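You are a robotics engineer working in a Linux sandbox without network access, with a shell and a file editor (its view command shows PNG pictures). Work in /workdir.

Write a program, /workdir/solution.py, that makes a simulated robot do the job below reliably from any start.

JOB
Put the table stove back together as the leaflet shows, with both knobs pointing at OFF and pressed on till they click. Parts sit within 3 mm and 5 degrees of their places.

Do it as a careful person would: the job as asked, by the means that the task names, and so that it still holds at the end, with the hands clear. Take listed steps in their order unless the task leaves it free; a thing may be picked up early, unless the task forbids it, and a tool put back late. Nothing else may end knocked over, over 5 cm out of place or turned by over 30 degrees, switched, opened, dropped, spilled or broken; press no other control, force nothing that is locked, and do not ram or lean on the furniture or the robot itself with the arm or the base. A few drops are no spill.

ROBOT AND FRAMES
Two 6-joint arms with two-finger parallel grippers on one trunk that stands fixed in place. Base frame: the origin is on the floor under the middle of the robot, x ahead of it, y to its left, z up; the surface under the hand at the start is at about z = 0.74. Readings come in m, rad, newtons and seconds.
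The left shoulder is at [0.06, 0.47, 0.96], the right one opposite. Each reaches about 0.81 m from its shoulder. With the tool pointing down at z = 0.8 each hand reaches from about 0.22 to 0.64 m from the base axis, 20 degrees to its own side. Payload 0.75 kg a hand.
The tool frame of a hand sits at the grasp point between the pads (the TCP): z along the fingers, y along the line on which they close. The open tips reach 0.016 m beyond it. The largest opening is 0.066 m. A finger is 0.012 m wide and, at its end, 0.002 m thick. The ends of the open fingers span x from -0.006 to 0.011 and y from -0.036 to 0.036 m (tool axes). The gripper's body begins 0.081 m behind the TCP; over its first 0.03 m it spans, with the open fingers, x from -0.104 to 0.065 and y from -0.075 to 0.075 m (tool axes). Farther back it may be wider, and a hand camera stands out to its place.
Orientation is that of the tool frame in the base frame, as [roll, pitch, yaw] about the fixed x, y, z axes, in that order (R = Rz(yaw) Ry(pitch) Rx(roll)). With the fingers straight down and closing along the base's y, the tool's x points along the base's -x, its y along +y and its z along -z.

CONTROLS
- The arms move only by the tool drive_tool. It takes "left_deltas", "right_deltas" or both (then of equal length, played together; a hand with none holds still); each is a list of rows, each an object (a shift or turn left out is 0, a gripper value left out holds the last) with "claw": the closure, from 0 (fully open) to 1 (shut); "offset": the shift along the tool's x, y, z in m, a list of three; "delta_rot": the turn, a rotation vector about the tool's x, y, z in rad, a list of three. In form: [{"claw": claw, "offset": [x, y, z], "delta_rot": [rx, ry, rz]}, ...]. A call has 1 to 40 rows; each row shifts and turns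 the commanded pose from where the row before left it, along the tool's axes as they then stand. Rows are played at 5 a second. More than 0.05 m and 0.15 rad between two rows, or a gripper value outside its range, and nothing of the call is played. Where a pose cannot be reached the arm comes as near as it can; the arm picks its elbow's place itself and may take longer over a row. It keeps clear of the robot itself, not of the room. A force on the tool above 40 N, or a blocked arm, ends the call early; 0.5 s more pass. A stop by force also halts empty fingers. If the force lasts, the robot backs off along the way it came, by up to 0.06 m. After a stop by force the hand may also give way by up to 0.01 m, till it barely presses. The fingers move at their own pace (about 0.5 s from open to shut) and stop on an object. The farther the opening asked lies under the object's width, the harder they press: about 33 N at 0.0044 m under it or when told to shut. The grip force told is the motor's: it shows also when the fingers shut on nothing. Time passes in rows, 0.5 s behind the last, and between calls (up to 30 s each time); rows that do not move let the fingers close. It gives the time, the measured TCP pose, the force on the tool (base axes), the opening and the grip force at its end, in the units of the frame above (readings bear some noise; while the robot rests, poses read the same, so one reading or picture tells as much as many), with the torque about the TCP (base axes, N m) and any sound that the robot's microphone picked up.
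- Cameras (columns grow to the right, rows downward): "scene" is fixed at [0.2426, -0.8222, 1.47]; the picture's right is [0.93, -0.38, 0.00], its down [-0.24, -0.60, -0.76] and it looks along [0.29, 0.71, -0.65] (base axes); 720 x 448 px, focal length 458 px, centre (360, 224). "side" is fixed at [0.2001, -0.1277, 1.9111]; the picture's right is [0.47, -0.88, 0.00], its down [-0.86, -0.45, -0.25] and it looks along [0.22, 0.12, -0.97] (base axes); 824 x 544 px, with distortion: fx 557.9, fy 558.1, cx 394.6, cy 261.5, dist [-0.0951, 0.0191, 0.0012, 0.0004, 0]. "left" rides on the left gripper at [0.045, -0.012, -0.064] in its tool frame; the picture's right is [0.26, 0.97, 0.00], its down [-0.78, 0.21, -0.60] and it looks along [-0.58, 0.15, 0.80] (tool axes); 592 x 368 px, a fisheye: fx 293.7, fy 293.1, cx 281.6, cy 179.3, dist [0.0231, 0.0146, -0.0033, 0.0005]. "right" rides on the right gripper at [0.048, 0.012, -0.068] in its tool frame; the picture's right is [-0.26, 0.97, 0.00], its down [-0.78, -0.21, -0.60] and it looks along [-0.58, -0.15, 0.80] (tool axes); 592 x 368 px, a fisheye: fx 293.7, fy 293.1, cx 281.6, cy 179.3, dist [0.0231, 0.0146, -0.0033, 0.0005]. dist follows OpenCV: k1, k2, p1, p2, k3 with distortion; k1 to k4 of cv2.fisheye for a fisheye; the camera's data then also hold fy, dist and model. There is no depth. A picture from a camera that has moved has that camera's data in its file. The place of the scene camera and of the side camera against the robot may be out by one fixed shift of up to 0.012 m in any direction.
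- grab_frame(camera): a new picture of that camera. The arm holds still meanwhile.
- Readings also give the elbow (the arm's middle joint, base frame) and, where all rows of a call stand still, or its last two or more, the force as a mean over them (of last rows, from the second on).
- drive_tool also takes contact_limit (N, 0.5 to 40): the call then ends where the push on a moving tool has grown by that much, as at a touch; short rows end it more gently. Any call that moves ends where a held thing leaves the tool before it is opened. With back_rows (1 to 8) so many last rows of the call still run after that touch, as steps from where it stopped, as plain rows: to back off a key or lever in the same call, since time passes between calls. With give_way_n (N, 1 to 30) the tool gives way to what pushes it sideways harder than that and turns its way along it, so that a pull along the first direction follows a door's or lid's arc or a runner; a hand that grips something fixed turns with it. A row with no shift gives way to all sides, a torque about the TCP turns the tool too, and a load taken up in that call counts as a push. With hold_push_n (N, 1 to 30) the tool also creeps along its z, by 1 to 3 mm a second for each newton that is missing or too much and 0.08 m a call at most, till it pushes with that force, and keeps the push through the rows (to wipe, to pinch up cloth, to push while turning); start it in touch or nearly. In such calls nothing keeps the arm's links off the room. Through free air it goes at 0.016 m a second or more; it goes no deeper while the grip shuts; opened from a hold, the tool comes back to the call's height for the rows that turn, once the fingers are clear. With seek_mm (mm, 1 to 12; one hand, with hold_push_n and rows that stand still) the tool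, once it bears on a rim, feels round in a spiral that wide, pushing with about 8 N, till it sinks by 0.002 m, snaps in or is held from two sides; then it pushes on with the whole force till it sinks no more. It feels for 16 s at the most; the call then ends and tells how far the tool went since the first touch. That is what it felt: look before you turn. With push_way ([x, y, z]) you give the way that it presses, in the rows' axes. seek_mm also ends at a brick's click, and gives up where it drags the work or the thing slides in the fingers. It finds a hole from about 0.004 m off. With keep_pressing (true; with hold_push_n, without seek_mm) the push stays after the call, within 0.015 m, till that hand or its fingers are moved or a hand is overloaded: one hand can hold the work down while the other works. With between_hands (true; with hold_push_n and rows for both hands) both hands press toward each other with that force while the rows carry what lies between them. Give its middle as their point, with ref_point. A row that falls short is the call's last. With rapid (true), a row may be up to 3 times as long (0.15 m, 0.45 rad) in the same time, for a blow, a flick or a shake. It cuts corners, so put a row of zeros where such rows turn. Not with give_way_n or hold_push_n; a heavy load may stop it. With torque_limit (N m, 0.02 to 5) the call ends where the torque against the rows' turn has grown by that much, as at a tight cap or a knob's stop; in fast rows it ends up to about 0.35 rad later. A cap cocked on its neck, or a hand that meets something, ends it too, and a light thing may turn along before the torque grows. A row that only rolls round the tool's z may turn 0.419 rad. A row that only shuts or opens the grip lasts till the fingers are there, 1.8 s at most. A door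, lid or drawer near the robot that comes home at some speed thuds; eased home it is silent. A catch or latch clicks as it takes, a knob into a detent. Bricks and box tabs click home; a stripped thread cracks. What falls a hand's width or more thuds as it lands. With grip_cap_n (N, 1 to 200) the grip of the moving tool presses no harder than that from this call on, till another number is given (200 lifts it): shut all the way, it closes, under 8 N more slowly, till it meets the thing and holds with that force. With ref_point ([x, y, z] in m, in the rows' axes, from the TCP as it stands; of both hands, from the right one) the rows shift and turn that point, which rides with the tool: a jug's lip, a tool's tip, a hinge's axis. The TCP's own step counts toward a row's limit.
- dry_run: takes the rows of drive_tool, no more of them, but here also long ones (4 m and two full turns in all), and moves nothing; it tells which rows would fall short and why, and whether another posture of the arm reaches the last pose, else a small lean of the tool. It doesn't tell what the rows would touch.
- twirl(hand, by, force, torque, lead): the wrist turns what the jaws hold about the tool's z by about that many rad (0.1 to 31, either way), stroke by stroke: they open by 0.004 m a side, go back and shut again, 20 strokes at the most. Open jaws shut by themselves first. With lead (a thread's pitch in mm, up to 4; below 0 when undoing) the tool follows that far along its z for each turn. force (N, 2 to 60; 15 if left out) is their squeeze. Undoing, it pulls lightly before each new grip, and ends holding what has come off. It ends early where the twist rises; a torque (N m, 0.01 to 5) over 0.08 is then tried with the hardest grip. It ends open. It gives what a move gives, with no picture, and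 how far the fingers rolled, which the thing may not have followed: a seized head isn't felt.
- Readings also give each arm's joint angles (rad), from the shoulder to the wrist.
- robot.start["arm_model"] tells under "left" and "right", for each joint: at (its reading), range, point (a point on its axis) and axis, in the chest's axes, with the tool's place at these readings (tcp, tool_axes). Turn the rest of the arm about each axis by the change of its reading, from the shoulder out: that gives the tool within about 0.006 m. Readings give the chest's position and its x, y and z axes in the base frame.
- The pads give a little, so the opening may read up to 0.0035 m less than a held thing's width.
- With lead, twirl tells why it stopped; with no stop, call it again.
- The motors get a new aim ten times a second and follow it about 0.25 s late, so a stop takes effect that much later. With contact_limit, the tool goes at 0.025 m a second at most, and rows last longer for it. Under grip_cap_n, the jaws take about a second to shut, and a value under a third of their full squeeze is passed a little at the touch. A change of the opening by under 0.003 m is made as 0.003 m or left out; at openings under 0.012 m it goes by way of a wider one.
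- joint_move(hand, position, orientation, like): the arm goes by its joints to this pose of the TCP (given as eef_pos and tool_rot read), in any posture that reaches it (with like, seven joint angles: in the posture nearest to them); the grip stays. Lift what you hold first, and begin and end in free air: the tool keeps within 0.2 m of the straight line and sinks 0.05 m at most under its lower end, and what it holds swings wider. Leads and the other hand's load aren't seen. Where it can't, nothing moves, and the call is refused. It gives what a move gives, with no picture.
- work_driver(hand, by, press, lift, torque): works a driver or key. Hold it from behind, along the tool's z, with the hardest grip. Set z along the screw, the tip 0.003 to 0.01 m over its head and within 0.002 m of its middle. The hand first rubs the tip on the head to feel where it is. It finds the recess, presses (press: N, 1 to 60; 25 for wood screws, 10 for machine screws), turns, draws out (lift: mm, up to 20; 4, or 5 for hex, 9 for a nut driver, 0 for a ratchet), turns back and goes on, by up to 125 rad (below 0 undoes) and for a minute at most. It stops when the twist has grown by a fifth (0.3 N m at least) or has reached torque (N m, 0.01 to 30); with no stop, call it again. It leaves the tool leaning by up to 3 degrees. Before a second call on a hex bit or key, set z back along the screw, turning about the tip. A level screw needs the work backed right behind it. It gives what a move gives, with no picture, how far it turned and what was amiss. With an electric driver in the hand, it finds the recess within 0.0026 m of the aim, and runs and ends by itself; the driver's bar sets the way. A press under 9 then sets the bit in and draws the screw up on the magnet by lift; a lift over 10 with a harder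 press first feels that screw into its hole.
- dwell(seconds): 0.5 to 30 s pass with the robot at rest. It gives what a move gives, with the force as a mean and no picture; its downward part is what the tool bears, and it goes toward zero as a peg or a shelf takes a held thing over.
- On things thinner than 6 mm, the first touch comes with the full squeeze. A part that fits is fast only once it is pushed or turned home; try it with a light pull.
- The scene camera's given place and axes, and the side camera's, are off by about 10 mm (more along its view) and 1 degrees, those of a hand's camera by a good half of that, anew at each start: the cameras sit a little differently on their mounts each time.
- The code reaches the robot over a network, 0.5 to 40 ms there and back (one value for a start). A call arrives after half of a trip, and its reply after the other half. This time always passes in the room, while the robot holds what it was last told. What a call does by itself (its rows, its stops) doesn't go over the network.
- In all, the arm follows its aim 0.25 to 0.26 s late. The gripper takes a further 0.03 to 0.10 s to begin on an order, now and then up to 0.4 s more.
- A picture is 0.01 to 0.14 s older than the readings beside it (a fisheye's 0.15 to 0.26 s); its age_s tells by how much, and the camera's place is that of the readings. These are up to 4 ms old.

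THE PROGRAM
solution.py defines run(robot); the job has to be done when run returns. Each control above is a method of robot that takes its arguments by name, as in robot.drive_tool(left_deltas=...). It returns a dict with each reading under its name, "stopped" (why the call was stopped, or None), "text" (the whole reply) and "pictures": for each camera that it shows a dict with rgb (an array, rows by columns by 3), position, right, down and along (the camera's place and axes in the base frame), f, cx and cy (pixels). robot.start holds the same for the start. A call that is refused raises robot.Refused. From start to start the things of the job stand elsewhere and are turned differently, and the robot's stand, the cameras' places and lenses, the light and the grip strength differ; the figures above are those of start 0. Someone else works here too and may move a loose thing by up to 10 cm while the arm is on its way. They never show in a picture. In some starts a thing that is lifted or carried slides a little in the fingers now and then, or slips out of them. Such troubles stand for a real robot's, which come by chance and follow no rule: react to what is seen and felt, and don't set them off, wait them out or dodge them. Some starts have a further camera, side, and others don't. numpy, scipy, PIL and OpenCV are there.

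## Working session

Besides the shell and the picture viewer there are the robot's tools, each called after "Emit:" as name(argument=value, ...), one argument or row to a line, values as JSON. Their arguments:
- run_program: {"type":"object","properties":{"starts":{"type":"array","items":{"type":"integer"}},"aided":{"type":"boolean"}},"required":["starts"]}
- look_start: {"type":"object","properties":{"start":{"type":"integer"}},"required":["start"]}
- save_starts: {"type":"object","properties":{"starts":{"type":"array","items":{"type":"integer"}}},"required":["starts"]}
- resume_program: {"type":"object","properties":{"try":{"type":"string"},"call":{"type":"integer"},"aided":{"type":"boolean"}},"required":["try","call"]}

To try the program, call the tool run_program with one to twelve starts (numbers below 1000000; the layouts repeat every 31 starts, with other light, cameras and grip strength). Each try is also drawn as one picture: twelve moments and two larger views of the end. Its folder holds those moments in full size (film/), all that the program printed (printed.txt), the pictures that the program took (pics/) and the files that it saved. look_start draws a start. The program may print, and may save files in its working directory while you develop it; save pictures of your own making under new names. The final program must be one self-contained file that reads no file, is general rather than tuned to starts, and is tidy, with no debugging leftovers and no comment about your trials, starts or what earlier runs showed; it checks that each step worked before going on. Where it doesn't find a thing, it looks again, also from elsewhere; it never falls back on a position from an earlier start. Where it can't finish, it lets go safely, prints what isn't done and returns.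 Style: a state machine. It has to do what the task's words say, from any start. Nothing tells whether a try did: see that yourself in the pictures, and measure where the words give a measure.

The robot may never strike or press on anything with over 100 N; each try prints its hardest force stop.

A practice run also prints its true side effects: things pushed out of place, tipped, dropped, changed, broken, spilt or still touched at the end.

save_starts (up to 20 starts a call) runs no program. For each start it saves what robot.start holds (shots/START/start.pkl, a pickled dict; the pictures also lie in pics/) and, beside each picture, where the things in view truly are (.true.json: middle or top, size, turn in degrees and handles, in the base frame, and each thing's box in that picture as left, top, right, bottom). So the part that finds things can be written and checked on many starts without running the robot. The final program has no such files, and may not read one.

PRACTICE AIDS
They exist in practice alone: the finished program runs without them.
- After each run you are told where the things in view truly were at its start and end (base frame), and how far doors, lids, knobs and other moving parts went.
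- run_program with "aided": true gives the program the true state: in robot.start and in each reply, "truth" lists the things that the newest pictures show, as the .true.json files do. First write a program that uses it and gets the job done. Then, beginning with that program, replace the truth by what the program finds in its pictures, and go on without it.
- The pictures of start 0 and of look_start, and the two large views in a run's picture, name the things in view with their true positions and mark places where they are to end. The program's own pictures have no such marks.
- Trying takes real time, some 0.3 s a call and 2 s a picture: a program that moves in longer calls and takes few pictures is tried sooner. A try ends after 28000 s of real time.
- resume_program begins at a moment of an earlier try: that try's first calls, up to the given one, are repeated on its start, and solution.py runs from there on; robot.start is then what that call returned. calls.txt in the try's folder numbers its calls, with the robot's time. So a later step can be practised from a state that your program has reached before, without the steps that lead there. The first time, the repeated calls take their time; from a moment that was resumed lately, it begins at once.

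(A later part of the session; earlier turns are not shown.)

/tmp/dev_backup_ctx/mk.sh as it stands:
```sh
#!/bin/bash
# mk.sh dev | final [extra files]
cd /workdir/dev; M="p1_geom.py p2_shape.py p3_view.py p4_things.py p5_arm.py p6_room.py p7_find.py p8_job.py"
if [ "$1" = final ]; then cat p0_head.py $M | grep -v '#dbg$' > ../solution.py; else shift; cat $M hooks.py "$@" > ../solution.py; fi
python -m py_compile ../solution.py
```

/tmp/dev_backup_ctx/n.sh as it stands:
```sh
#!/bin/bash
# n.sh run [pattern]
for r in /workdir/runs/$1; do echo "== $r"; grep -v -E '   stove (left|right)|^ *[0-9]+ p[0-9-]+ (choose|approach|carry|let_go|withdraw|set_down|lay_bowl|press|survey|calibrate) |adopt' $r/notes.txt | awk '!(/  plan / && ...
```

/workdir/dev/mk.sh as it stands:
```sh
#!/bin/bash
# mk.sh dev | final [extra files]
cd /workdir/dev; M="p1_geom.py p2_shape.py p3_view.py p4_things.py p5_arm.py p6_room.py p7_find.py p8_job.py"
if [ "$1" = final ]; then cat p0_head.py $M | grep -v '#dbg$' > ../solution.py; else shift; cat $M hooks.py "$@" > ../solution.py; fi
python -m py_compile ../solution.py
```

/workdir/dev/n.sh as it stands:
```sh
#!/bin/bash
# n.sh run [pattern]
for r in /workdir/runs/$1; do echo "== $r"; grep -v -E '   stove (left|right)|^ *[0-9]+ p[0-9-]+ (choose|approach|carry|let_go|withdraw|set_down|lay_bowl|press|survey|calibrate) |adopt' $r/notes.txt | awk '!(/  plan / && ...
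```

Emit:
run_program(
  starts=[220,221,222,223,224,225,226,227,228,229,230,231],
)

```text
start 220: the program ran to its end; ended at 820 s after 548 calls; force stops 0; side effects: none; picture: runs/083_start220/film.png
truly, at the start (base frame, m): table stove middle [0.56, 0.0, 0.782], turned -90.0 degrees; drip bowl middle [0.397, 0.449, 0.757], turned 95.0 degrees; pan support middle [0.594, 0.458, 0.767], turned -95.0 degrees; small burner middle [0.338, 0.235, 0.76], turned -15.0 degrees; small burner cap middle [0.314, 0.14, 0.751], turned -68.0 degrees; drip bowl middle [0.41, -0.365, 0.757], turned -90.0 degrees; pan support middle [0.598, -0.365, 0.767], turned -45.0 degrees; large burner middle [0.368, -0.198, 0.768], turned 88.0 degrees; large burner cap middle [0.365, -0.09, 0.755], turned -90.0 degrees; stove knob middle [0.365, 0.031, 0.762], turned -125.0 degrees; stove knob middle [0.365, -0.031, 0.762], turned -55.0 degrees; narrow white board middle [0.365, 0.0, 0.744], turned -90.0 degrees; long grey board middle [0.51, -0.365, 0.744], turned -90.0 degrees; long white board middle [0.509, 0.384, 0.744], turned -85.0 degrees
truly, at the end (base frame, m): table stove middle [0.56, 0.0, 0.782], turned -90.0 degrees; drip bowl middle [0.584, 0.123, 0.8], turned -8.0 degrees; pan support middle [0.585, 0.123, 0.827], turned -135.0 degrees; small burner middle [0.586, 0.122, 0.805], turned 36.0 degrees; small burner cap middle [0.586, 0.122, 0.826], turned 74.0 degrees; drip bowl middle [0.586, -0.122, 0.8], turned -115.0 degrees; pan support middle [0.587, -0.121, 0.827], turned -45.0 degrees; large burner middle [0.586, -0.122, 0.805], turned 38.0 degrees; large burner cap middle [0.585, -0.122, 0.826], turned -110.0 degrees;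 stove knob middle [0.464, 0.033, 0.824], turned -90.0 degrees; stove knob middle [0.464, -0.033, 0.824], turned -90.0 degrees; white cake box right front ear middle [0.411, 0.65, 0.741], turned to -0.0 degrees (shut 90.0, open 0.0); long grey board middle [0.51, -0.365, 0.744], turned -90.0 degrees; long white board middle [0.509, 0.384, 0.744], turned -85.0 degrees; white cake box right side middle [0.518, 0.65, 0.741], turned to -0.0 degrees (shut 90.0, open 0.0); white cake box inner wall middle [0.358, 0.76, 0.741], turned to -0.0 degrees (shut 90.0, open 0.0)
truly, parts that move: white cake box right side turns from 90 (shut) to 0 (open) degrees: -0 at the start, -0 to -0 on the way, -0 at the end; white cake box right back ear turns from 90 (shut) to 0 (open) degrees: 0 at the start, 0 to 0 on the way, 0 at the end; white cake box right front ear turns from 90 (shut) to 0 (open) degrees: -0 at the start, -0 to -0 on the way, -0 at the end; white cake box inner wall turns from 90 (shut) to 0 (open) degrees: -0 at the start, -0 to -0 on the way, -0 at the end; white cake box front wall turns from 90 (shut) to 0 (open) degrees: -0 at the start, -0 to -0 on the way, -0 at the end; white cake box right lid wing turns from 90 (shut) to 0 (open) degrees: 0 at the start, 0 to 0 on the way, 0 at the end

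start 221: the program ran to its end; ended at 887 s after 582 calls; force stops 0; side effects: none; picture: runs/083_start221/film.png
truly, at the start (base frame, m): table stove middle [0.551, -0.085, 0.782], turned -90.0 degrees; drip bowl middle [0.341, 0.306, 0.757], turned -174.0 degrees; pan support middle [0.627, 0.313, 0.767], turned 28.0 degrees; small burner middle [0.359, 0.109, 0.768], turned 71.0 degrees; small burner cap middle [0.365, -0.01, 0.755], turned -90.0 degrees; drip bowl middle [0.443, -0.479, 0.757], turned -85.0 degrees; pan support middle [0.63, -0.461, 0.767], turned -40.0 degrees; large burner middle [0.361, -0.284, 0.768], turned 85.0 degrees; large burner cap middle [0.365, -0.19, 0.755], turned -90.0 degrees; stove knob middle [0.365, -0.069, 0.762], turned -125.0 degrees; stove knob middle [0.365, -0.131, 0.762], turned -55.0 degrees; narrow white board middle [0.365, -0.1, 0.744], turned -90.0 degrees; long grey board middle [0.543, -0.469, 0.744], turned -85.0 degrees; long white board middle [0.489, 0.28, 0.744], turned -90.0 degrees
truly, at the end (base frame, m): table stove middle [0.551, -0.085, 0.782], turned -90.0 degrees; drip bowl middle [0.577, 0.035, 0.8], turned -46.0 degrees; pan support middle [0.578, 0.037, 0.827], turned -45.0 degrees; small burner middle [0.578, 0.037, 0.805], turned -20.0 degrees; small burner cap middle [0.578, 0.037, 0.826], turned -101.0 degrees; drip bowl middle [0.576, -0.207, 0.8], turned -145.0 degrees; pan support middle [0.576, -0.208, 0.827], turned 45.0 degrees; large burner middle [0.577, -0.208, 0.805], turned 65.0 degrees; large burner cap middle [0.577, -0.207, 0.826], turned -110.0 degrees; stove knob middle [0.455, -0.052, 0.824], turned -90.0 degrees; stove knob middle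 [0.455, -0.118, 0.824], turned -90.0 degrees; white cake box right front ear middle [0.411, 0.549, 0.741], turned to -0.0 degrees (shut 90.0, open 0.0); white cake box inner wall middle [0.358, 0.66, 0.741], turned to -0.0 degrees (shut 90.0, open 0.0); white cake box wall top middle [0.385, 0.66, 0.741], turned to -0.0 degrees (shut 90.0, open 0.0); white cake box front wall middle [0.413, 0.66, 0.741], turned to -0.0 degrees (shut 90.0, open 0.0); white cake box right side middle [0.518, 0.549, 0.741], turned to -0.0 degrees (shut 90.0, open 0.0)
truly, parts that move: white cake box right side turns from 90 (shut) to 0 (open) degrees: -0 at the start, -0 to -0 on the way, -0 at the end; white cake box right back ear turns from 90 (shut) to 0 (open) degrees: 0 at the start, 0 to 0 on the way, 0 at the end; white cake box right front ear turns from 90 (shut) to 0 (open) degrees: -0 at the start, -0 to -0 on the way, -0 at the end; white cake box inner wall turns from 90 (shut) to 0 (open) degrees: -0 at the start, -0 to -0 on the way, -0 at the end; white cake box wall top turns from 90 (shut) to 0 (open) degrees: -0 at the start, -0 to -0 on the way, -0 at the end; white cake box front wall turns from 90 (shut) to 0 (open) degrees: -0 at the start, -0 to -0 on the way, -0 at the end; white cake box right lid wing turns from 90 (shut) to 0 (open) degrees: 0 at the start, 0 to 0 on the way, 0 at the end
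left knob: the fingers met something

start 222: the program ran to its end; ended at 965 s after 622 calls; force stops 0; side effects: none; picture: runs/083_start222/film.png
truly, at the start (base frame, m): table stove middle [0.56, 0.0, 0.782], turned -90.0 degrees; drip bowl middle [0.405, 0.395, 0.757], turned -87.0 degrees; pan support middle [0.637, 0.466, 0.766], turned -17.0 degrees; small burner middle [0.361, 0.196, 0.768], turned 83.0 degrees; small burner cap middle [0.348, 0.127, 0.755], turned -84.0 degrees; drip bowl middle [0.373, -0.428, 0.757], turned 179.0 degrees; pan support middle [0.598, -0.365, 0.767], turned -45.0 degrees; large burner middle [0.345, -0.237, 0.763], turned -11.0 degrees; large burner cap middle [0.365, -0.09, 0.755], turned -90.0 degrees; stove knob middle [0.365, 0.031, 0.762], turned -125.0 degrees; stove knob middle [0.365, -0.031, 0.762], turned -55.0 degrees; narrow white board middle [0.365, 0.0, 0.744], turned -90.0 degrees; long grey board middle [0.51, -0.365, 0.744], turned -90.0 degrees
truly, at the end (base frame, m): table stove middle [0.558, 0.001, 0.782], turned -89.0 degrees; drip bowl middle [0.583, 0.124, 0.8], turned -123.0 degrees; pan support middle [0.582, 0.124, 0.827], turned -45.0 degrees; small burner middle [0.582, 0.124, 0.805], turned 45.0 degrees; small burner cap middle [0.582, 0.124, 0.826], turned -62.0 degrees; drip bowl middle [0.584, -0.12, 0.8], turned 70.0 degrees; pan support middle [0.585, -0.12, 0.827], turned -44.0 degrees; large burner middle [0.585, -0.12, 0.805], turned 76.0 degrees; large burner cap middle [0.584, -0.12, 0.826], turned -109.0 degrees; stove knob middle [0.461, 0.033, 0.824], turned -91.0 degrees; stove knob middle [0.462, -0.033, 0.824], turned -89.0 degrees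; white cake box right front ear middle [0.411, 0.649, 0.741], turned to -0.0 degrees (shut 90.0, open 0.0); long white board middle [0.505, 0.4, 0.744], turned -87.0 degrees; long grey board middle [0.51, -0.365, 0.744], turned -90.0 degrees; white cake box right side middle [0.518, 0.649, 0.741], turned to -0.0 degrees (shut 90.0, open 0.0); white cake box inner wall middle [0.358, 0.76, 0.741], turned to -0.0 degrees (shut 90.0, open 0.0)
truly, parts that move: white cake box right side turns from 90 (shut) to 0 (open) degrees: -0 at the start, -0 to -0 on the way, -0 at the end; white cake box right back ear turns from 90 (shut) to 0 (open) degrees: 0 at the start, 0 to 0 on the way, 0 at the end; white cake box right front ear turns from 90 (shut) to 0 (open) degrees: -0 at the start, -0 to -0 on the way, -0 at the end; white cake box inner wall turns from 90 (shut) to 0 (open) degrees: -0 at the start, -0 to -0 on the way, -0 at the end; white cake box right lid wing turns from 90 (shut) to 0 (open) degrees: 0 at the start, 0 to 0 on the way, 0 at the end

start 223: the program ran to its end; ended at 844 s after 553 calls; force stops 0; side effects: none; picture: runs/083_start223/film.png
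truly, at the start (base frame, m): table stove middle [0.51, 0.015, 0.782], turned -90.0 degrees; drip bowl middle [0.389, 0.378, 0.757], turned -91.0 degrees; pan support middle [0.659, 0.412, 0.765], turned 87.0 degrees; small burner middle [0.312, 0.241, 0.76], turned -41.0 degrees; small burner cap middle [0.305, 0.087, 0.755], turned -88.0 degrees; drip bowl middle [0.385, -0.374, 0.757], turned -87.0 degrees; pan support middle [0.572, -0.363, 0.767], turned -42.0 degrees; large burner middle [0.315, -0.173, 0.768], turned -88.0 degrees; large burner cap middle [0.312, -0.093, 0.755], turned -88.0 degrees; stove knob middle [0.307, 0.028, 0.762], turned -123.0 degrees; stove knob middle [0.31, -0.034, 0.762], turned -53.0 degrees; narrow white board middle [0.309, -0.003, 0.744], turned -88.0 degrees; long grey board middle [0.484, -0.369, 0.744], turned -87.0 degrees; long white board middle [0.489, 0.377, 0.744], turned -91.0 degrees
truly, at the end (base frame, m): table stove middle [0.51, 0.015, 0.782], turned -90.0 degrees; drip bowl middle [0.537, 0.137, 0.8], turned 99.0 degrees; pan support middle [0.536, 0.137, 0.827], turned 44.0 degrees; small burner middle [0.537, 0.137, 0.805], turned -155.0 degrees; small burner cap middle [0.537, 0.137, 0.826], turned -28.0 degrees; drip bowl middle [0.535, -0.107, 0.8], turned -146.0 degrees; pan support middle [0.535, -0.108, 0.827], turned -45.0 degrees; large burner middle [0.535, -0.107, 0.805], turned -107.0 degrees; large burner cap middle [0.535, -0.107, 0.826], turned -108.0 degrees; stove knob middle [0.414, 0.049, 0.824], turned -90.0 degrees; stove knob middle [0.414, -0.017, 0.824], turned -90.0 degrees; white cake box right front ear middle [0.361, 0.649, 0.741], turned to -0.0 degrees (shut 90.0,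 open 0.0); long white board middle [0.489, 0.377, 0.744], turned -91.0 degrees; long grey board middle [0.484, -0.369, 0.744], turned -87.0 degrees; white cake box right side middle [0.468, 0.649, 0.741], turned to -0.0 degrees (shut 90.0, open 0.0); white cake box inner wall middle [0.308, 0.76, 0.741], turned to -0.0 degrees (shut 90.0, open 0.0)
truly, parts that move: white cake box right side turns from 90 (shut) to 0 (open) degrees: -0 at the start, -0 to -0 on the way, -0 at the end; white cake box right back ear turns from 90 (shut) to 0 (open) degrees: 0 at the start, 0 to 0 on the way, 0 at the end; white cake box right front ear turns from 90 (shut) to 0 (open) degrees: -0 at the start, -0 to -0 on the way, -0 at the end; white cake box inner wall turns from 90 (shut) to 0 (open) degrees: -0 at the start, -0 to -0 on the way, -0 at the end; white cake box right lid wing turns from 90 (shut) to 0 (open) degrees: 0 at the start, 0 to 0 on the way, 0 at the end

start 224: the program ran to its end; ended at 842 s after 566 calls; force stops 0; side effects: none; picture: runs/083_start224/film.png
truly, at the start (base frame, m): table stove middle [0.56, 0.0, 0.782], turned -90.0 degrees; drip bowl middle [0.373, 0.369, 0.757], turned -53.0 degrees; pan support middle [0.653, 0.408, 0.766], turned -68.0 degrees; small burner middle [0.333, 0.182, 0.768], turned 83.0 degrees; small burner cap middle [0.341, 0.094, 0.755], turned -177.0 degrees; drip bowl middle [0.372, -0.435, 0.757], turned 6.0 degrees; pan support middle [0.598, -0.365, 0.767], turned -45.0 degrees; large burner middle [0.34, -0.206, 0.768], turned -3.0 degrees; large burner cap middle [0.418, -0.301, 0.755], turned -105.0 degrees; stove knob middle [0.365, 0.031, 0.762], turned -125.0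 degrees; stove knob middle [0.365, -0.031, 0.762], turned -55.0 degrees; narrow white board middle [0.365, 0.0, 0.744], turned -90.0 degrees; long white board middle [0.501, 0.373, 0.744], turned -87.0 degrees; long grey board middle [0.51, -0.365, 0.744], turned -90.0 degrees
truly, at the end (base frame, m): table stove middle [0.56, 0.0, 0.782], turned -90.0 degrees; drip bowl middle [0.585, 0.122, 0.8], turned 146.0 degrees; pan support middle [0.585, 0.122, 0.827], turned -136.0 degrees; small burner middle [0.586, 0.122, 0.805], turned 51.0 degrees; small burner cap middle [0.586, 0.122, 0.826], turned 173.0 degrees; drip bowl middle [0.584, -0.122, 0.8], turned 94.0 degrees; pan support middle [0.585, -0.122, 0.827], turned -45.0 degrees; large burner middle [0.586, -0.122, 0.805], turned 38.0 degrees; large burner cap middle [0.586, -0.121, 0.826], turned -156.0 degrees; stove knob middle [0.464, 0.033, 0.824], turned -90.0 degrees; stove knob middle [0.464, -0.033, 0.824], turned -90.0 degrees; white cake box right front ear middle [0.411, 0.649, 0.741], turned to -0.0 degrees (shut 90.0, open 0.0); long grey board middle [0.51, -0.365, 0.744], turned -90.0 degrees; long white board middle [0.501, 0.373, 0.744], turned -87.0 degrees; white cake box right side middle [0.518, 0.649, 0.741], turned to -0.0 degrees (shut 90.0, open 0.0); white cake box inner wall middle [0.358, 0.76, 0.741], turned to -0.0 degrees (shut 90.0, open 0.0)
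truly, parts that move: white cake box right side turns from 90 (shut) to 0 (open) degrees: -0 at the start, -0 to -0 on the way, -0 at the end; white cake box right back ear turns from 90 (shut) to 0 (open) degrees: 0 at the start, 0 to 0 on the way, 0 at the end; white cake box right front ear turns from 90 (shut) to 0 (open) degrees: -0 at the start, -0 to -0 on the way, -0 at the end; white cake box inner wall turns from 90 (shut) to 0 (open) degrees: -0 at the start, -0 to -0 on the way, -0 at the end; white cake box right lid wing turns from 90 (shut) to 0 (open) degrees: 0 at the start, 0 to 0 on the way, 0 at the end

start 225: the program ran to its end; ended at 817 s after 543 calls; force stops 0; side effects: none; picture: runs/083_start225/film.png
truly, at the start (base frame, m): table stove middle [0.56, 0.0, 0.782], turned -90.0 degrees; drip bowl middle [0.372, 0.465, 0.757], turned -108.0 degrees; pan support middle [0.601, 0.399, 0.767], turned -46.0 degrees; small burner middle [0.333, 0.178, 0.768], turned -11.0 degrees; small burner cap middle [0.373, 0.098, 0.755], turned -73.0 degrees; drip bowl middle [0.362, -0.377, 0.757], turned -105.0 degrees; pan support middle [0.598, -0.365, 0.767], turned -45.0 degrees; large burner middle [0.378, -0.24, 0.765], turned 4.0 degrees; large burner cap middle [0.365, -0.09, 0.755], turned -90.0 degrees; stove knob middle [0.365, 0.031, 0.762], turned -125.0 degrees; stove knob middle [0.365, -0.031, 0.762], turned -55.0 degrees; narrow white board middle [0.365, 0.0, 0.744], turned -90.0 degrees; long white board middle [0.513, 0.401, 0.744], turned -91.0 degrees
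truly, at the end (base frame, m): table stove middle [0.56, 0.0, 0.782], turned -90.0 degrees; drip bowl middle [0.585, 0.122, 0.8], turned 163.0 degrees; pan support middle [0.586, 0.122, 0.827], turned -45.0 degrees; small burner middle [0.586, 0.122, 0.805], turned 47.0 degrees; small burner cap middle [0.586, 0.122, 0.826], turned -84.0 degrees; drip bowl middle [0.585, -0.122, 0.8], turned -55.0 degrees; pan support middle [0.584, -0.122, 0.827], turned 45.0 degrees; large burner middle [0.586, -0.121, 0.805], turned 120.0 degrees; large burner cap middle [0.585, -0.122, 0.826], turned -101.0 degrees; stove knob middle [0.464, 0.033, 0.824], turned -89.0 degrees; stove knob middle [0.464, -0.033, 0.824], turned -90.0 degrees; white cake box right front ear middle [0.411, 0.65, 0.741], turned to -0.0 degrees (shut 90.0, open 0.0); long grey board middle [0.51, -0.365, 0.744], turned -90.0 degrees; long white board middle [0.513, 0.4, 0.744], turned -91.0 degrees; white cake box right side middle [0.518, 0.65, 0.741], turned to -0.0 degrees (shut 90.0, open 0.0); white cake box inner wall middle [0.358, 0.76, 0.741], turned to -0.0 degrees (shut 90.0, open 0.0)
truly, parts that move: white cake box right side turns from 90 (shut) to 0 (open) degrees: -0 at the start, -0 to -0 on the way, -0 at the end; white cake box right back ear turns from 90 (shut) to 0 (open) degrees: 0 at the start, 0 to 0 on the way, 0 at the end; white cake box right front ear turns from 90 (shut) to 0 (open) degrees: -0 at the start, -0 to -0 on the way, -0 at the end; white cake box inner wall turns from 90 (shut) to 0 (open) degrees: -0 at the start, -0 to -0 on the way, -0 at the end; white cake box wall top turns from 90 (shut) to 0 (open) degrees: -0 at the start, -0 to -0 on the way,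 -0 at the end; white cake box right lid wing turns from 90 (shut) to 0 (open) degrees: 0 at the start, 0 to 0 on the way, 0 at the end

start 226: the program ran to its end; ended at 815 s after 528 calls; force stops 0; side effects: none; picture: runs/083_start226/film.png
truly, at the start (base frame, m): table stove middle [0.559, 0.003, 0.782], turned -90.0 degrees; drip bowl middle [0.407, 0.428, 0.757], turned 33.0 degrees; pan support middle [0.652, 0.49, 0.765], turned -128.0 degrees; small burner middle [0.321, 0.239, 0.76], turned 153.0 degrees; small burner cap middle [0.341, 0.13, 0.755], turned -150.0 degrees; drip bowl middle [0.41, -0.365, 0.757], turned -90.0 degrees; pan support middle [0.598, -0.365, 0.767], turned -45.0 degrees; large burner middle [0.365, -0.238, 0.76], turned -74.0 degrees; large burner cap middle [0.352, -0.087, 0.755], turned -93.0 degrees; stove knob middle [0.36, 0.034, 0.762], turned -128.0 degrees; stove knob middle [0.356, -0.028, 0.762], turned -58.0 degrees; narrow white board middle [0.358, 0.003, 0.744], turned -93.0 degrees; long grey board middle [0.51, -0.365, 0.744], turned -90.0 degrees
truly, at the end (base frame, m): table stove middle [0.559, 0.003, 0.782], turned -90.0 degrees; drip bowl middle [0.584, 0.125, 0.8], turned -95.0 degrees; pan support middle [0.585, 0.125, 0.827], turned -135.0 degrees; small burner middle [0.586, 0.126, 0.805], turned -75.0 degrees; small burner cap middle [0.585, 0.126, 0.826], turned -170.0 degrees; drip bowl middle [0.583, -0.118, 0.8], turned -123.0 degrees; pan support middle [0.584, -0.118, 0.827], turned -46.0 degrees; large burner middle [0.584, -0.119, 0.805], turned 25.0 degrees; large burner cap middle [0.583, -0.119, 0.826], turned -134.0 degrees; stove knob middle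 [0.463, 0.037, 0.824], turned -90.0 degrees; stove knob middle [0.462, -0.029, 0.824], turned -90.0 degrees; white cake box right front ear middle [0.411, 0.649, 0.741], turned to -0.0 degrees (shut 90.0, open 0.0); long grey board middle [0.51, -0.365, 0.744], turned -90.0 degrees; long white board middle [0.533, 0.398, 0.744], turned -89.0 degrees; white cake box right side middle [0.518, 0.649, 0.741], turned to -0.0 degrees (shut 90.0, open 0.0); white cake box inner wall middle [0.358, 0.76, 0.741], turned to -0.0 degrees (shut 90.0, open 0.0)
truly, parts that move: white cake box right side turns from 90 (shut) to 0 (open) degrees: -0 at the start, -0 to -0 on the way, -0 at the end; white cake box right back ear turns from 90 (shut) to 0 (open) degrees: 0 at the start, 0 to 0 on the way, 0 at the end; white cake box right front ear turns from 90 (shut) to 0 (open) degrees: -0 at the start, -0 to -0 on the way, -0 at the end; white cake box inner wall turns from 90 (shut) to 0 (open) degrees: -0 at the start, -0 to -0 on the way, -0 at the end; white cake box right lid wing turns from 90 (shut) to 0 (open) degrees: 0 at the start, 0 to 0 on the way, 0 at the end; white cake box back wall turns from 90 (shut) to 0 (open) degrees: 0 at the start, 0 to 0 on the way, 0 at the end

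start 227: the program ran to its end; ended at 661 s after 380 calls; force stops 0; side effects: none; picture: runs/083_start227/film.png
truly, at the start (base frame, m): table stove middle [0.66, -0.1, 0.782], turned -90.0 degrees; drip bowl middle [0.528, 0.289, 0.757], turned -88.0 degrees; pan support middle [0.742, 0.374, 0.766], turned 74.0 degrees; small burner middle [0.43, 0.135, 0.76], turned 89.0 degrees; small burner cap middle [0.431, 0.02, 0.755], turned 116.0 degrees; drip bowl middle [0.478, -0.535, 0.757], turned -6.0 degrees; pan support middle [0.698, -0.465, 0.767], turned -45.0 degrees; large burner middle [0.453, -0.301, 0.768], turned -45.0 degrees; large burner cap middle [0.519, -0.402, 0.755], turned -9.0 degrees; stove knob middle [0.465, -0.069, 0.762], turned -125.0 degrees; stove knob middle [0.465, -0.131, 0.762], turned -55.0 degrees; narrow white board middle [0.465, -0.1, 0.744], turned -90.0 degrees; long white board middle [0.628, 0.292, 0.744], turned -88.0 degrees
truly, at the end (base frame, m): table stove middle [0.66, -0.1, 0.782], turned -90.0 degrees; drip bowl middle [0.687, 0.021, 0.8], turned -165.0 degrees; pan support middle [0.742, 0.374, 0.766], turned 74.0 degrees; small burner middle [0.492, 0.155, 0.76], turned 88.0 degrees; small burner cap middle [0.431, 0.02, 0.755], turned 116.0 degrees; drip bowl middle [0.686, -0.222, 0.8], turned 94.0 degrees; pan support middle [0.698, -0.465, 0.767], turned -45.0 degrees; large burner middle [0.453, -0.301, 0.768], turned -45.0 degrees; large burner cap middle [0.519, -0.401, 0.755], turned -9.0 degrees; stove knob middle [0.465, -0.069, 0.762], turned -125.0 degrees; stove knob middle [0.465, -0.131, 0.762], turned -55.0 degrees; white cake box right front ear middle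 [0.511, 0.549, 0.741], turned to -0.0 degrees (shut 90.0, open 0.0); white cake box inner wall middle [0.458, 0.66, 0.741], turned to -0.0 degrees (shut 90.0, open 0.0); white cake box wall top middle [0.485, 0.66, 0.741], turned to -0.0 degrees (shut 90.0, open 0.0); white cake box front wall middle [0.513, 0.66, 0.741], turned to -0.0 degrees (shut 90.0, open 0.0); long grey board middle [0.61, -0.465, 0.744], turned -90.0 degrees
truly, parts that move: white cake box right side turns from 90 (shut) to 0 (open) degrees: -0 at the start, -0 to -0 on the way, -0 at the end; white cake box right front ear turns from 90 (shut) to 0 (open) degrees: -0 at the start, -0 to -0 on the way, -0 at the end; white cake box inner wall turns from 90 (shut) to 0 (open) degrees: -0 at the start, -0 to -0 on the way, -0 at the end; white cake box wall top turns from 90 (shut) to 0 (open) degrees: -0 at the start, -0 to -0 on the way, -0 at the end; white cake box front wall turns from 90 (shut) to 0 (open) degrees: -0 at the start, -0 to -0 on the way, -0 at the end; white cake box right back ear turns from 90 (shut) to 0 (open) degrees: 0 at the start, 0 to 0 on the way, 0 at the end; white cake box right lid wing turns from 90 (shut) to 0 (open) degrees: 0 at the start, 0 to 0 on the way, 0 at the end
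not done: the left small burner is not in its place
not done: the right large burner is not in its place
not done: the left small cap is not in its place
not done: the right large cap is not in its place
not done: the left pan support is not in its place
not done: the right pan support is not in its place
not done: the left knob is not in its place
not done: the right knob is not in its place

start 228: the program ran to its end; ended at 897 s after 594 calls; force stops 0; side effects: none; picture: runs/083_start228/film.png
truly, at the start (base frame, m): table stove middle [0.56, 0.0, 0.782], turned -90.0 degrees; drip bowl middle [0.394, 0.447, 0.757], turned -103.0 degrees; pan support middle [0.626, 0.474, 0.767], turned -108.0 degrees; small burner middle [0.342, 0.253, 0.76], turned -131.0 degrees; small burner cap middle [0.366, 0.097, 0.755], turned -91.0 degrees; drip bowl middle [0.359, -0.413, 0.757], turned -108.0 degrees; pan support middle [0.598, -0.365, 0.767], turned -45.0 degrees; large burner middle [0.354, -0.195, 0.768], turned 50.0 degrees; large burner cap middle [0.364, -0.083, 0.755], turned -91.0 degrees; stove knob middle [0.366, 0.038, 0.762], turned -126.0 degrees; stove knob middle [0.365, -0.024, 0.762], turned -56.0 degrees; narrow white board middle [0.365, 0.007, 0.744], turned -91.0 degrees; long grey board middle [0.51, -0.365, 0.744], turned -90.0 degrees
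truly, at the end (base frame, m): table stove middle [0.56, 0.0, 0.782], turned -90.0 degrees; drip bowl middle [0.586, 0.122, 0.8], turned 145.0 degrees; pan support middle [0.585, 0.122, 0.827], turned -135.0 degrees; small burner middle [0.586, 0.122, 0.805], turned 33.0 degrees; small burner cap middle [0.587, 0.122, 0.826], turned -72.0 degrees; drip bowl middle [0.586, -0.12, 0.8], turned 154.0 degrees; pan support middle [0.586, -0.12, 0.827], turned -45.0 degrees; large burner middle [0.586, -0.122, 0.805], turned -4.0 degrees; large burner cap middle [0.586, -0.122, 0.826], turned -101.0 degrees; stove knob middle [0.464, 0.033, 0.824], turned -90.0 degrees; stove knob middle [0.464, -0.033, 0.824], turned -90.0 degrees; white cake box right front ear middle [0.411, 0.65, 0.741], turned to -0.0 degrees (shut 90.0, open 0.0); long grey board middle [0.51, -0.365, 0.744], turned -90.0 degrees; long white board middle [0.526, 0.403, 0.744], turned -93.0 degrees; white cake box right side middle [0.518, 0.65, 0.741], turned to -0.0 degrees (shut 90.0, open 0.0); white cake box inner wall middle [0.358, 0.76, 0.741], turned to -0.0 degrees (shut 90.0, open 0.0)
truly, parts that move: white cake box right side turns from 90 (shut) to 0 (open) degrees: -0 at the start, -0 to -0 on the way, -0 at the end; white cake box right back ear turns from 90 (shut) to 0 (open) degrees: 0 at the start, 0 to 0 on the way, 0 at the end; white cake box right front ear turns from 90 (shut) to 0 (open) degrees: -0 at the start, -0 to -0 on the way, -0 at the end; white cake box inner wall turns from 90 (shut) to 0 (open) degrees: -0 at the start, -0 to -0 on the way, -0 at the end; white cake box right lid wing turns from 90 (shut) to 0 (open) degrees: 0 at the start, 0 to 0 on the way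, 0 at the end

start 229: the program ran to its end; ended at 936 s after 602 calls; force stops 0; side effects: none; picture: runs/083_start229/film.png
truly, at the start (base frame, m): table stove middle [0.56, 0.0, 0.782], turned -90.0 degrees; drip bowl middle [0.446, 0.376, 0.757], turned -88.0 degrees; pan support middle [0.704, 0.41, 0.766], turned 47.0 degrees; small burner middle [0.381, 0.194, 0.768], turned 92.0 degrees; small burner cap middle [0.376, 0.105, 0.755], turned 163.0 degrees; drip bowl middle [0.364, -0.346, 0.757], turned 106.0 degrees; pan support middle [0.598, -0.365, 0.767], turned -45.0 degrees; large burner middle [0.365, -0.2, 0.768], turned 22.0 degrees; large burner cap middle [0.365, -0.09, 0.755], turned -90.0 degrees; stove knob middle [0.365, 0.031, 0.762], turned -125.0 degrees; stove knob middle [0.365, -0.031, 0.762], turned -55.0 degrees; narrow white board middle [0.365, 0.0, 0.744], turned -90.0 degrees; long white board middle [0.546, 0.379, 0.744], turned -88.0 degrees
truly, at the end (base frame, m): table stove middle [0.56, 0.0, 0.782], turned -90.0 degrees; drip bowl middle [0.585, 0.122, 0.8], turned -65.0 degrees; pan support middle [0.586, 0.121, 0.827], turned 45.0 degrees; small burner middle [0.585, 0.122, 0.805], turned 62.0 degrees; small burner cap middle [0.585, 0.122, 0.826], turned 153.0 degrees; drip bowl middle [0.585, -0.121, 0.8], turned 9.0 degrees; pan support middle [0.585, -0.121, 0.827], turned -45.0 degrees; large burner middle [0.586, -0.122, 0.805], turned -28.0 degrees; large burner cap middle [0.585, -0.123, 0.826], turned -109.0 degrees; stove knob middle [0.464, 0.033, 0.824], turned -90.0 degrees; stove knob middle [0.464, -0.033, 0.824], turned -90.0 degrees; white cake box right front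 ear middle [0.411, 0.649, 0.741], turned to -0.0 degrees (shut 90.0, open 0.0); long grey board middle [0.51, -0.365, 0.744], turned -90.0 degrees; long white board middle [0.546, 0.379, 0.744], turned -88.0 degrees; white cake box right side middle [0.518, 0.649, 0.741], turned to -0.0 degrees (shut 90.0, open 0.0); white cake box inner wall middle [0.358, 0.76, 0.741], turned to -0.0 degrees (shut 90.0, open 0.0)
truly, parts that move: white cake box right side turns from 90 (shut) to 0 (open) degrees: -0 at the start, -0 to -0 on the way, -0 at the end; white cake box right back ear turns from 90 (shut) to 0 (open) degrees: 0 at the start, 0 to 0 on the way, 0 at the end; white cake box right front ear turns from 90 (shut) to 0 (open) degrees: -0 at the start, -0 to -0 on the way, -0 at the end; white cake box inner wall turns from 90 (shut) to 0 (open) degrees: -0 at the start, -0 to -0 on the way, -0 at the end; white cake box right lid wing turns from 90 (shut) to 0 (open) degrees: 0 at the start, 0 to 0 on the way, 0 at the end; white cake box back wall turns from 90 (shut) to 0 (open) degrees: 0 at the start, 0 to 0 on the way, 0 at the end

start 230: the program ran to its end; ended at 915 s after 588 calls; force stops 0; side effects: none; picture: runs/083_start230/film.png
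truly, at the start (base frame, m): table stove middle [0.56, 0.0, 0.782], turned -90.0 degrees; drip bowl middle [0.402, 0.391, 0.757], turned -83.0 degrees; pan support middle [0.607, 0.478, 0.767], turned -78.0 degrees; small burner middle [0.358, 0.215, 0.768], turned -6.0 degrees; small burner cap middle [0.355, 0.096, 0.755], turned -91.0 degrees; drip bowl middle [0.371, -0.377, 0.757], turned 97.0 degrees; pan support middle [0.598, -0.365, 0.767], turned -45.0 degrees; large burner middle [0.338, -0.187, 0.768], turned 170.0 degrees; large burner cap middle [0.353, -0.084, 0.755], turned -91.0 degrees; stove knob middle [0.354, 0.037, 0.762], turned -126.0 degrees; stove knob middle [0.354, -0.025, 0.762], turned -56.0 degrees; narrow white board middle [0.354, 0.006, 0.744], turned -91.0 degrees; long grey board middle [0.51, -0.365, 0.744], turned -90.0 degrees
truly, at the end (base frame, m): table stove middle [0.56, 0.0, 0.782], turned -90.0 degrees; drip bowl middle [0.586, 0.124, 0.8], turned -36.0 degrees; pan support middle [0.586, 0.122, 0.827], turned -135.0 degrees; small burner middle [0.586, 0.122, 0.805], turned -34.0 degrees; small burner cap middle [0.587, 0.122, 0.826], turned -70.0 degrees; drip bowl middle [0.586, -0.123, 0.8], turned 64.0 degrees; pan support middle [0.585, -0.122, 0.827], turned -45.0 degrees; large burner middle [0.586, -0.122, 0.805], turned 116.0 degrees; large burner cap middle [0.586, -0.121, 0.826], turned -120.0 degrees; stove knob middle [0.464, 0.033, 0.824], turned -90.0 degrees; stove knob middle [0.464, -0.033, 0.824], turned -89.0 degrees; long white board middle [0.501, 0.404, 0.744], turned -83.0 degrees; white cake box right front ear middle [0.411, 0.649, 0.741], turned to -0.0 degrees (shut 90.0, open 0.0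); long grey board middle [0.51, -0.365, 0.744], turned -90.0 degrees; white cake box right side middle [0.518, 0.649, 0.741], turned to -0.0 degrees (shut 90.0, open 0.0); white cake box inner wall middle [0.358, 0.76, 0.741], turned to -0.0 degrees (shut 90.0, open 0.0)
truly, parts that move: white cake box right side turns from 90 (shut) to 0 (open) degrees: -0 at the start, -0 to -0 on the way, -0 at the end; white cake box right back ear turns from 90 (shut) to 0 (open) degrees: 0 at the start, 0 to 0 on the way, 0 at the end; white cake box right front ear turns from 90 (shut) to 0 (open) degrees: -0 at the start, -0 to -0 on the way, -0 at the end; white cake box inner wall turns from 90 (shut) to 0 (open) degrees: -0 at the start, -0 to -0 on the way, -0 at the end; white cake box front wall turns from 90 (shut) to 0 (open) degrees: -0 at the start, -0 to -0 on the way, -0 at the end; white cake box right lid wing turns from 90 (shut) to 0 (open) degrees: 0 at the start, 0 to 0 on the way, 0 at the end

start 231: the program ran to its end; ended at 820 s after 466 calls; force stops 0; side effects: none; picture: runs/083_start231/film.png
truly, at the start (base frame, m): table stove middle [0.56, 0.0, 0.782], turned -90.0 degrees; drip bowl middle [0.407, 0.466, 0.757], turned -77.0 degrees; pan support middle [0.687, 0.432, 0.765], turned -146.0 degrees; small burner middle [0.32, 0.227, 0.76], turned -83.0 degrees; small burner cap middle [0.333, 0.138, 0.755], turned -143.0 degrees; drip bowl middle [0.41, -0.365, 0.757], turned -90.0 degrees; pan support middle [0.598, -0.365, 0.767], turned -45.0 degrees; large burner middle [0.352, -0.246, 0.766], turned -161.0 degrees; large burner cap middle [0.365, -0.09, 0.755], turned -90.0 degrees; stove knob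 middle [0.365, 0.031, 0.762], turned -125.0 degrees; stove knob middle [0.365, -0.031, 0.762], turned -55.0 degrees; narrow white board middle [0.365, 0.0, 0.744], turned -90.0 degrees; long white board middle [0.536, 0.383, 0.744], turned -88.0 degrees; long grey board middle [0.51, -0.365, 0.744], turned -90.0 degrees
truly, at the end (base frame, m): table stove middle [0.56, 0.0, 0.782], turned -90.0 degrees; drip bowl middle [0.585, 0.121, 0.8], turned 19.0 degrees; pan support middle [0.687, 0.432, 0.765], turned -146.0 degrees; small burner middle [0.586, 0.122, 0.805], turned 37.0 degrees; small burner cap middle [0.585, 0.122, 0.826], turned 178.0 degrees; drip bowl middle [0.585, -0.122, 0.8], turned -85.0 degrees; pan support middle [0.598, -0.365, 0.767], turned -45.0 degrees; large burner middle [0.585, -0.122, 0.805], turned -5.0 degrees; large burner cap middle [0.295, -0.104, 0.747], turned -60.0 degrees; stove knob middle [0.365, 0.031, 0.762], turned -125.0 degrees; stove knob middle [0.365, -0.031, 0.762], turned -55.0 degrees; white cake box right front ear middle [0.411, 0.649, 0.741], turned to -0.0 degrees (shut 90.0, open 0.0); long grey board middle [0.51, -0.365, 0.744], turned -90.0 degrees; long white board middle [0.536, 0.383, 0.744], turned -88.0 degrees; white cake box right side middle [0.518, 0.649, 0.741], turned to -0.0 degrees (shut 90.0, open 0.0); white cake box inner wall middle [0.358, 0.76, 0.741], turned to -0.0 degrees (shut 90.0, open 0.0)
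truly, parts that move: white cake box right side turns from 90 (shut) to 0 (open) degrees: -0 at the start, -0 to -0 on the way, -0 at the end; white cake box right back ear turns from 90 (shut) to 0 (open) degrees: 0 at the start, 0 to 0 on the way, 0 at the end; white cake box right front ear turns from 90 (shut) to 0 (open) degrees: -0 at the start, -0 to -0 on the way, -0 at the end; white cake box inner wall turns from 90 (shut) to 0 (open) degrees: -0 at the start, -0 to -0 on the way, -0 at the end
right large cap: stopped in row 5 (right hand): the held thing left the tool; the commanded pose is now the measured one
not done: the right large cap is not in its place
not done: the left pan support is not in its place
not done: the right pan support is not in its place
not done: the left knob is not in its place
not done: the right knob is not in its place
```

```bash
cd /workdir/dev; ./mk.sh dev; echo ok
```

```text
ok
```

Emit:
run_program(
  starts=[227,231],
  aided=true,
)

```text
start 227: the program ran to its end; ended at 940 s after 612 calls; force stops 0; side effects: none; picture: runs/084_start227/film.png
truly, at the start (base frame, m): table stove middle [0.66, -0.1, 0.782], turned -90.0 degrees; drip bowl middle [0.528, 0.289, 0.757], turned -88.0 degrees; pan support middle [0.742, 0.374, 0.766], turned 74.0 degrees; small burner middle [0.43, 0.135, 0.76], turned 89.0 degrees; small burner cap middle [0.431, 0.02, 0.755], turned 116.0 degrees; drip bowl middle [0.478, -0.535, 0.757], turned -6.0 degrees; pan support middle [0.698, -0.465, 0.767], turned -45.0 degrees; large burner middle [0.453, -0.301, 0.768], turned -45.0 degrees; large burner cap middle [0.519, -0.402, 0.755], turned -9.0 degrees; stove knob middle [0.465, -0.069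, 0.762], turned -125.0 degrees; stove knob middle [0.465, -0.131, 0.762], turned -55.0 degrees; narrow white board middle [0.465, -0.1, 0.744], turned -90.0 degrees; long white board middle [0.628, 0.292, 0.744], turned -88.0 degrees
truly, at the end (base frame, m): table stove middle [0.66, -0.1, 0.782], turned -90.0 degrees; drip bowl middle [0.687, 0.022, 0.8], turned -165.0 degrees; pan support middle [0.686, 0.023, 0.827], turned 45.0 degrees; small burner middle [0.686, 0.022, 0.805], turned 150.0 degrees; small burner cap middle [0.685, 0.022, 0.826], turned 166.0 degrees; drip bowl middle [0.686, -0.222, 0.8], turned 94.0 degrees; pan support middle [0.685, -0.222, 0.827], turned -44.0 degrees; large burner middle [0.686, -0.222, 0.805], turned 55.0 degrees; large burner cap middle [0.687, -0.221, 0.826], turned -79.0 degrees; stove knob middle [0.564, -0.067, 0.824], turned -90.0 degrees; stove knob middle [0.564, -0.133, 0.824], turned -89.0 degrees; white cake box right front ear middle [0.511, 0.549, 0.741], turned to -0.0 degrees (shut 90.0, open 0.0); white cake box inner wall middle [0.458, 0.66, 0.741], turned to -0.0 degrees (shut 90.0, open 0.0); white cake box wall top middle [0.485, 0.66, 0.741], turned to -0.0 degrees (shut 90.0, open 0.0); white cake box front wall middle [0.513, 0.66, 0.741], turned to -0.0 degrees (shut 90.0, open 0.0); long grey board middle [0.61, -0.465, 0.744], turned -90.0 degrees
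truly, parts that move: white cake box right side turns from 90 (shut) to 0 (open) degrees: -0 at the start, -0 to -0 on the way, -0 at the end; white cake box right front ear turns from 90 (shut) to 0 (open) degrees: -0 at the start, -0 to -0 on the way, -0 at the end; white cake box right back ear turns from 90 (shut) to 0 (open) degrees: 0 at the start, 0 to 0 on the way, 0 at the end; white cake box inner wall turns from 90 (shut) to 0 (open) degrees: -0 at the start, -0 to -0 on the way, -0 at the end; white cake box wall top turns from 90 (shut) to 0 (open) degrees: -0 at the start, -0 to -0 on the way, -0 at the end; white cake box front wall turns from 90 (shut) to 0 (open) degrees: -0 at the start, -0 to -0 on the way, -0 at the end; white cake box right lid wing turns from 90 (shut) to 0 (open) degrees: 0 at the start, 0 to 0 on the way, 0 at the end
left pan support: out of reach
left pan support: out of reach
tries [2, 2, 3, 1, 1, 1, 2, 1, 1, 1] cpu 132

start 231: the program ran to its end; ended at 1050 s after 652 calls; force stops 0; side effects: none; picture: runs/084_start231/film.png
truly, at the start (base frame, m): table stove middle [0.56, 0.0, 0.782], turned -90.0 degrees; drip bowl middle [0.407, 0.466, 0.757], turned -77.0 degrees; pan support middle [0.687, 0.432, 0.765], turned -146.0 degrees; small burner middle [0.32, 0.227, 0.76], turned -83.0 degrees; small burner cap middle [0.333, 0.138, 0.755], turned -143.0 degrees; drip bowl middle [0.41, -0.365, 0.757], turned -90.0 degrees; pan support middle [0.598, -0.365, 0.767], turned -45.0 degrees; large burner middle [0.352, -0.246, 0.766], turned -161.0 degrees; large burner cap middle [0.365, -0.09, 0.755], turned -90.0 degrees; stove knob middle [0.365, 0.031, 0.762], turned -125.0 degrees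; stove knob middle [0.365, -0.031, 0.762], turned -55.0 degrees; narrow white board middle [0.365, 0.0, 0.744], turned -90.0 degrees; long white board middle [0.536, 0.383, 0.744], turned -88.0 degrees; long grey board middle [0.51, -0.365, 0.744], turned -90.0 degrees
truly, at the end (base frame, m): table stove middle [0.56, 0.0, 0.782], turned -90.0 degrees; drip bowl middle [0.585, 0.121, 0.8], turned 19.0 degrees; pan support middle [0.587, 0.122, 0.827], turned -135.0 degrees; small burner middle [0.586, 0.122, 0.805], turned 36.0 degrees; small burner cap middle [0.585, 0.122, 0.826], turned 178.0 degrees; drip bowl middle [0.586, -0.122, 0.8], turned -114.0 degrees; pan support middle [0.587, -0.122, 0.827], turned -45.0 degrees; large burner middle [0.586, -0.122, 0.805], turned -4.0 degrees; large burner cap middle [0.586, -0.122, 0.826], turned -99.0 degrees; stove knob middle [0.464, 0.033, 0.824], turned -91.0 degrees; stove knob middle [0.464, -0.033, 0.824], turned -90.0 degrees; white cake box right front ear middle [0.411, 0.649, 0.741], turned to -0.0 degrees (shut 90.0, open 0.0); long grey board middle [0.51, -0.365, 0.744], turned -90.0 degrees; long white board middle [0.536, 0.383, 0.744], turned -88.0 degrees; white cake box right side middle [0.518, 0.649, 0.741], turned to -0.0 degrees (shut 90.0, open 0.0); white cake box inner wall middle [0.358, 0.76, 0.741], turned to -0.0 degrees (shut 90.0, open 0.0)
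truly, parts that move: white cake box right side turns from 90 (shut) to 0 (open) degrees: -0 at the start, -0 to -0 on the way, -0 at the end; white cake box right back ear turns from 90 (shut) to 0 (open) degrees: 0 at the start, 0 to 0 on the way, 0 at the end; white cake box right front ear turns from 90 (shut) to 0 (open) degrees: -0 at the start, -0 to -0 on the way, -0 at the end; white cake box inner wall turns from 90 (shut) to 0 (open) degrees: -0 at the start, -0 to -0 on the way, -0 at the end; white cake box right lid wing turns from 90 (shut) to 0 (open) degrees: 0 at the start, 0 to 0 on the way, 0 at the end; white cake box back wall turns from 90 (shut) to 0 (open) degrees: 0 at the start, 0 to 0 on the way, 0 at the end
left pan support: the fingers met something
tries [2, 2, 1, 1, 1, 1, 2, 1, 1, 1] cpu 145
```

```bash
cd /workdir/dev; ./n.sh '084_start227' | awk '/small burner/{f=1} f' | grep -v 'stove q' | tail -42 | cut -c1-150;  ./n.sh '084_start231' | awk '/SLIP/{f=1} f' | grep -v 'stove q' | head -50 | cut -c1-150
```

```text
p61 closed 4.6 29 [0.3 0.5 -0.3]
p62 load w 4.6 29N q0.78/58 [-0. -0.6 0.2 -5.6 -11.6] TRUE [0.5 0.7 -2.1] tilt 1 yaw 45 z -25
p63 load w 4.6 29N q0.87/65 [-0.1 0.2 -0.1 0.6 6.5] TRUE [1.5 0.6 -1.2] tilt 1 yaw 45 z 18
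p63 down [-0.3 -0.5 -0.8] (-1.2,-1.3,5.0)F-0 (2.0,0.1,2.1)F2
p63 rest [-1. -0.4 1.6]
p64 after q0.74/107 [-0.4 -0.8 0.8] tilt 0.3 yaw 46.3 TRUE [-0.2 0.4 -0.] tilt 0 yaw 46 z 0
p64 plan right cost 0.97 lean 25>25 final True
p65 pre left knob s0.63 q0.74/62 at [-194.7 30.7 -46.5] tilt 0 moved [1.4 -0.3 -0.8]
p65 plan right cost 1.09 lean 25>25 final True
p65 take left knob
p65 closed 7.9 30 [-0.6 -0.4 0.4]
p66 load w 8.4 12N q0.69/48 [0.2 0.3 1. 7.6 -2.6] TRUE [-0.2 0.4 0.2] tilt 0 yaw -36 z -19
p67 load w 7.9 29N q0.82/55 [0.7 -0.3 -0.4 5.7 1.5] TRUE [0.2 0.8 0.2] tilt 0 yaw 0 z 33
p67 down [-0.4 -0.3 1.3] (-0.4,-0.3,10.2)F-1 (-0.2,-0.3,6.5)F2 (-0.4,-0.1,3.4)F3 (0.3,-0.1,0.5)F3
p67 !! right None snap
p67 press 16 [-5.2 -2.7 18.] True [0.4 0.9 -1.5] [-0.1 -0.8 -0.1] elbow 0.73
p67 !! right stopped in row 3 (right hand): the force on the tool changed by as much as was asked; the commanded pose now lies on the row's line, as f
p67 eased [9.9 9.3 3.9] [0.2 0.7 -1.2]
p68 after q0.78/67 [-0.3 0.1 -0.1] tilt 0.5 yaw -0.2 TRUE [0.8 -0.1 -0.] tilt 0 yaw 0 z 1
p68 plan right cost 0.20 lean 15>15 final True
p69 pre right knob s0.64 q0.76/65 at [-195.3 -31.4 -46.4] tilt 1 moved [-0.4 -0.2 0.1]
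p69 plan right cost 0.22 lean 15>15 final True
p69 take right knob
p69 closed 7.9 29 [-0.1 -0.3 0.6]
p70 load w 8.4 13N q0.90/64 [0.6 0.1 0.3 5.9 -8.5] TRUE [0.3 0.9 0.1] tilt 1 yaw 33 z -18
p71 load w 7.9 29N q0.90/60 [0.4 -0. 0. 3.4 4.5] TRUE [0.1 0.1 0.5] tilt 1 yaw 0 z 35
p71 down [0.1 1. 0.1] (1.3,1.5,16.1)F2 (-0.3,-0.0,14.0)F0 (0.7,0.9,13.6)F2 (0.8,0.9,13.4)F7
p71 !! right stopped in row 3 (right hand): it sank and bears again, or is held from two sides; the commanded pose is now the measured one None
p71 sought [0.9 0.3 0.8] [9.9 6.9 5.3]
p71 !! right None snap
p71 press 22 [-11.9 -8.8 24.1] True [-0. 0.2 -1.3] [0.3 -1. 0.] elbow 0.95
p71 !! right stopped in row 3 (right hand): the force on the tool changed by as much as was asked; the commanded pose now lies on the row's line, as f
p71 eased [9.8 7.2 4.5] [-0.3 -0.2 -1.1]
p72 after q0.79/66 [-0.8 -0.4 0.1] tilt 1.9 yaw 1.7 TRUE [0.8 0.1 -0.] tilt 0 yaw 1 z 1
p72 inspect None
p74 inspect left small cap s0.57 q0.63/78 at [22.1 122.9 19.3] tilt 2 moved [-2.8 1.5 1.8]
p74 inspect left pan support s0.81 q0.85/242 at [25. 122.8 20.1] tilt 0 moved [-0.3 0.4 0.3]
p74 inspect left knob s0.74 q0.84/97 at [-97.7 33.8 16.4] tilt 1 moved [-0.6 0.5 0.6]
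p76 inspect right large cap s0.48 q0.55/64 at [24.3 -121.9 19.8] tilt 0 moved [-1.6 -0.5 1.9]
p76 inspect right pan support s0.82 q0.86/245 at [24.1 -122.9 20.3] tilt 0 moved [-0.7 0.2 0.4]
p76 inspect right knob s0.70 q0.78/103 at [-97. -33.3 16.4] tilt 2 moved [0.1 0. 0.2]
p76 finish None
```

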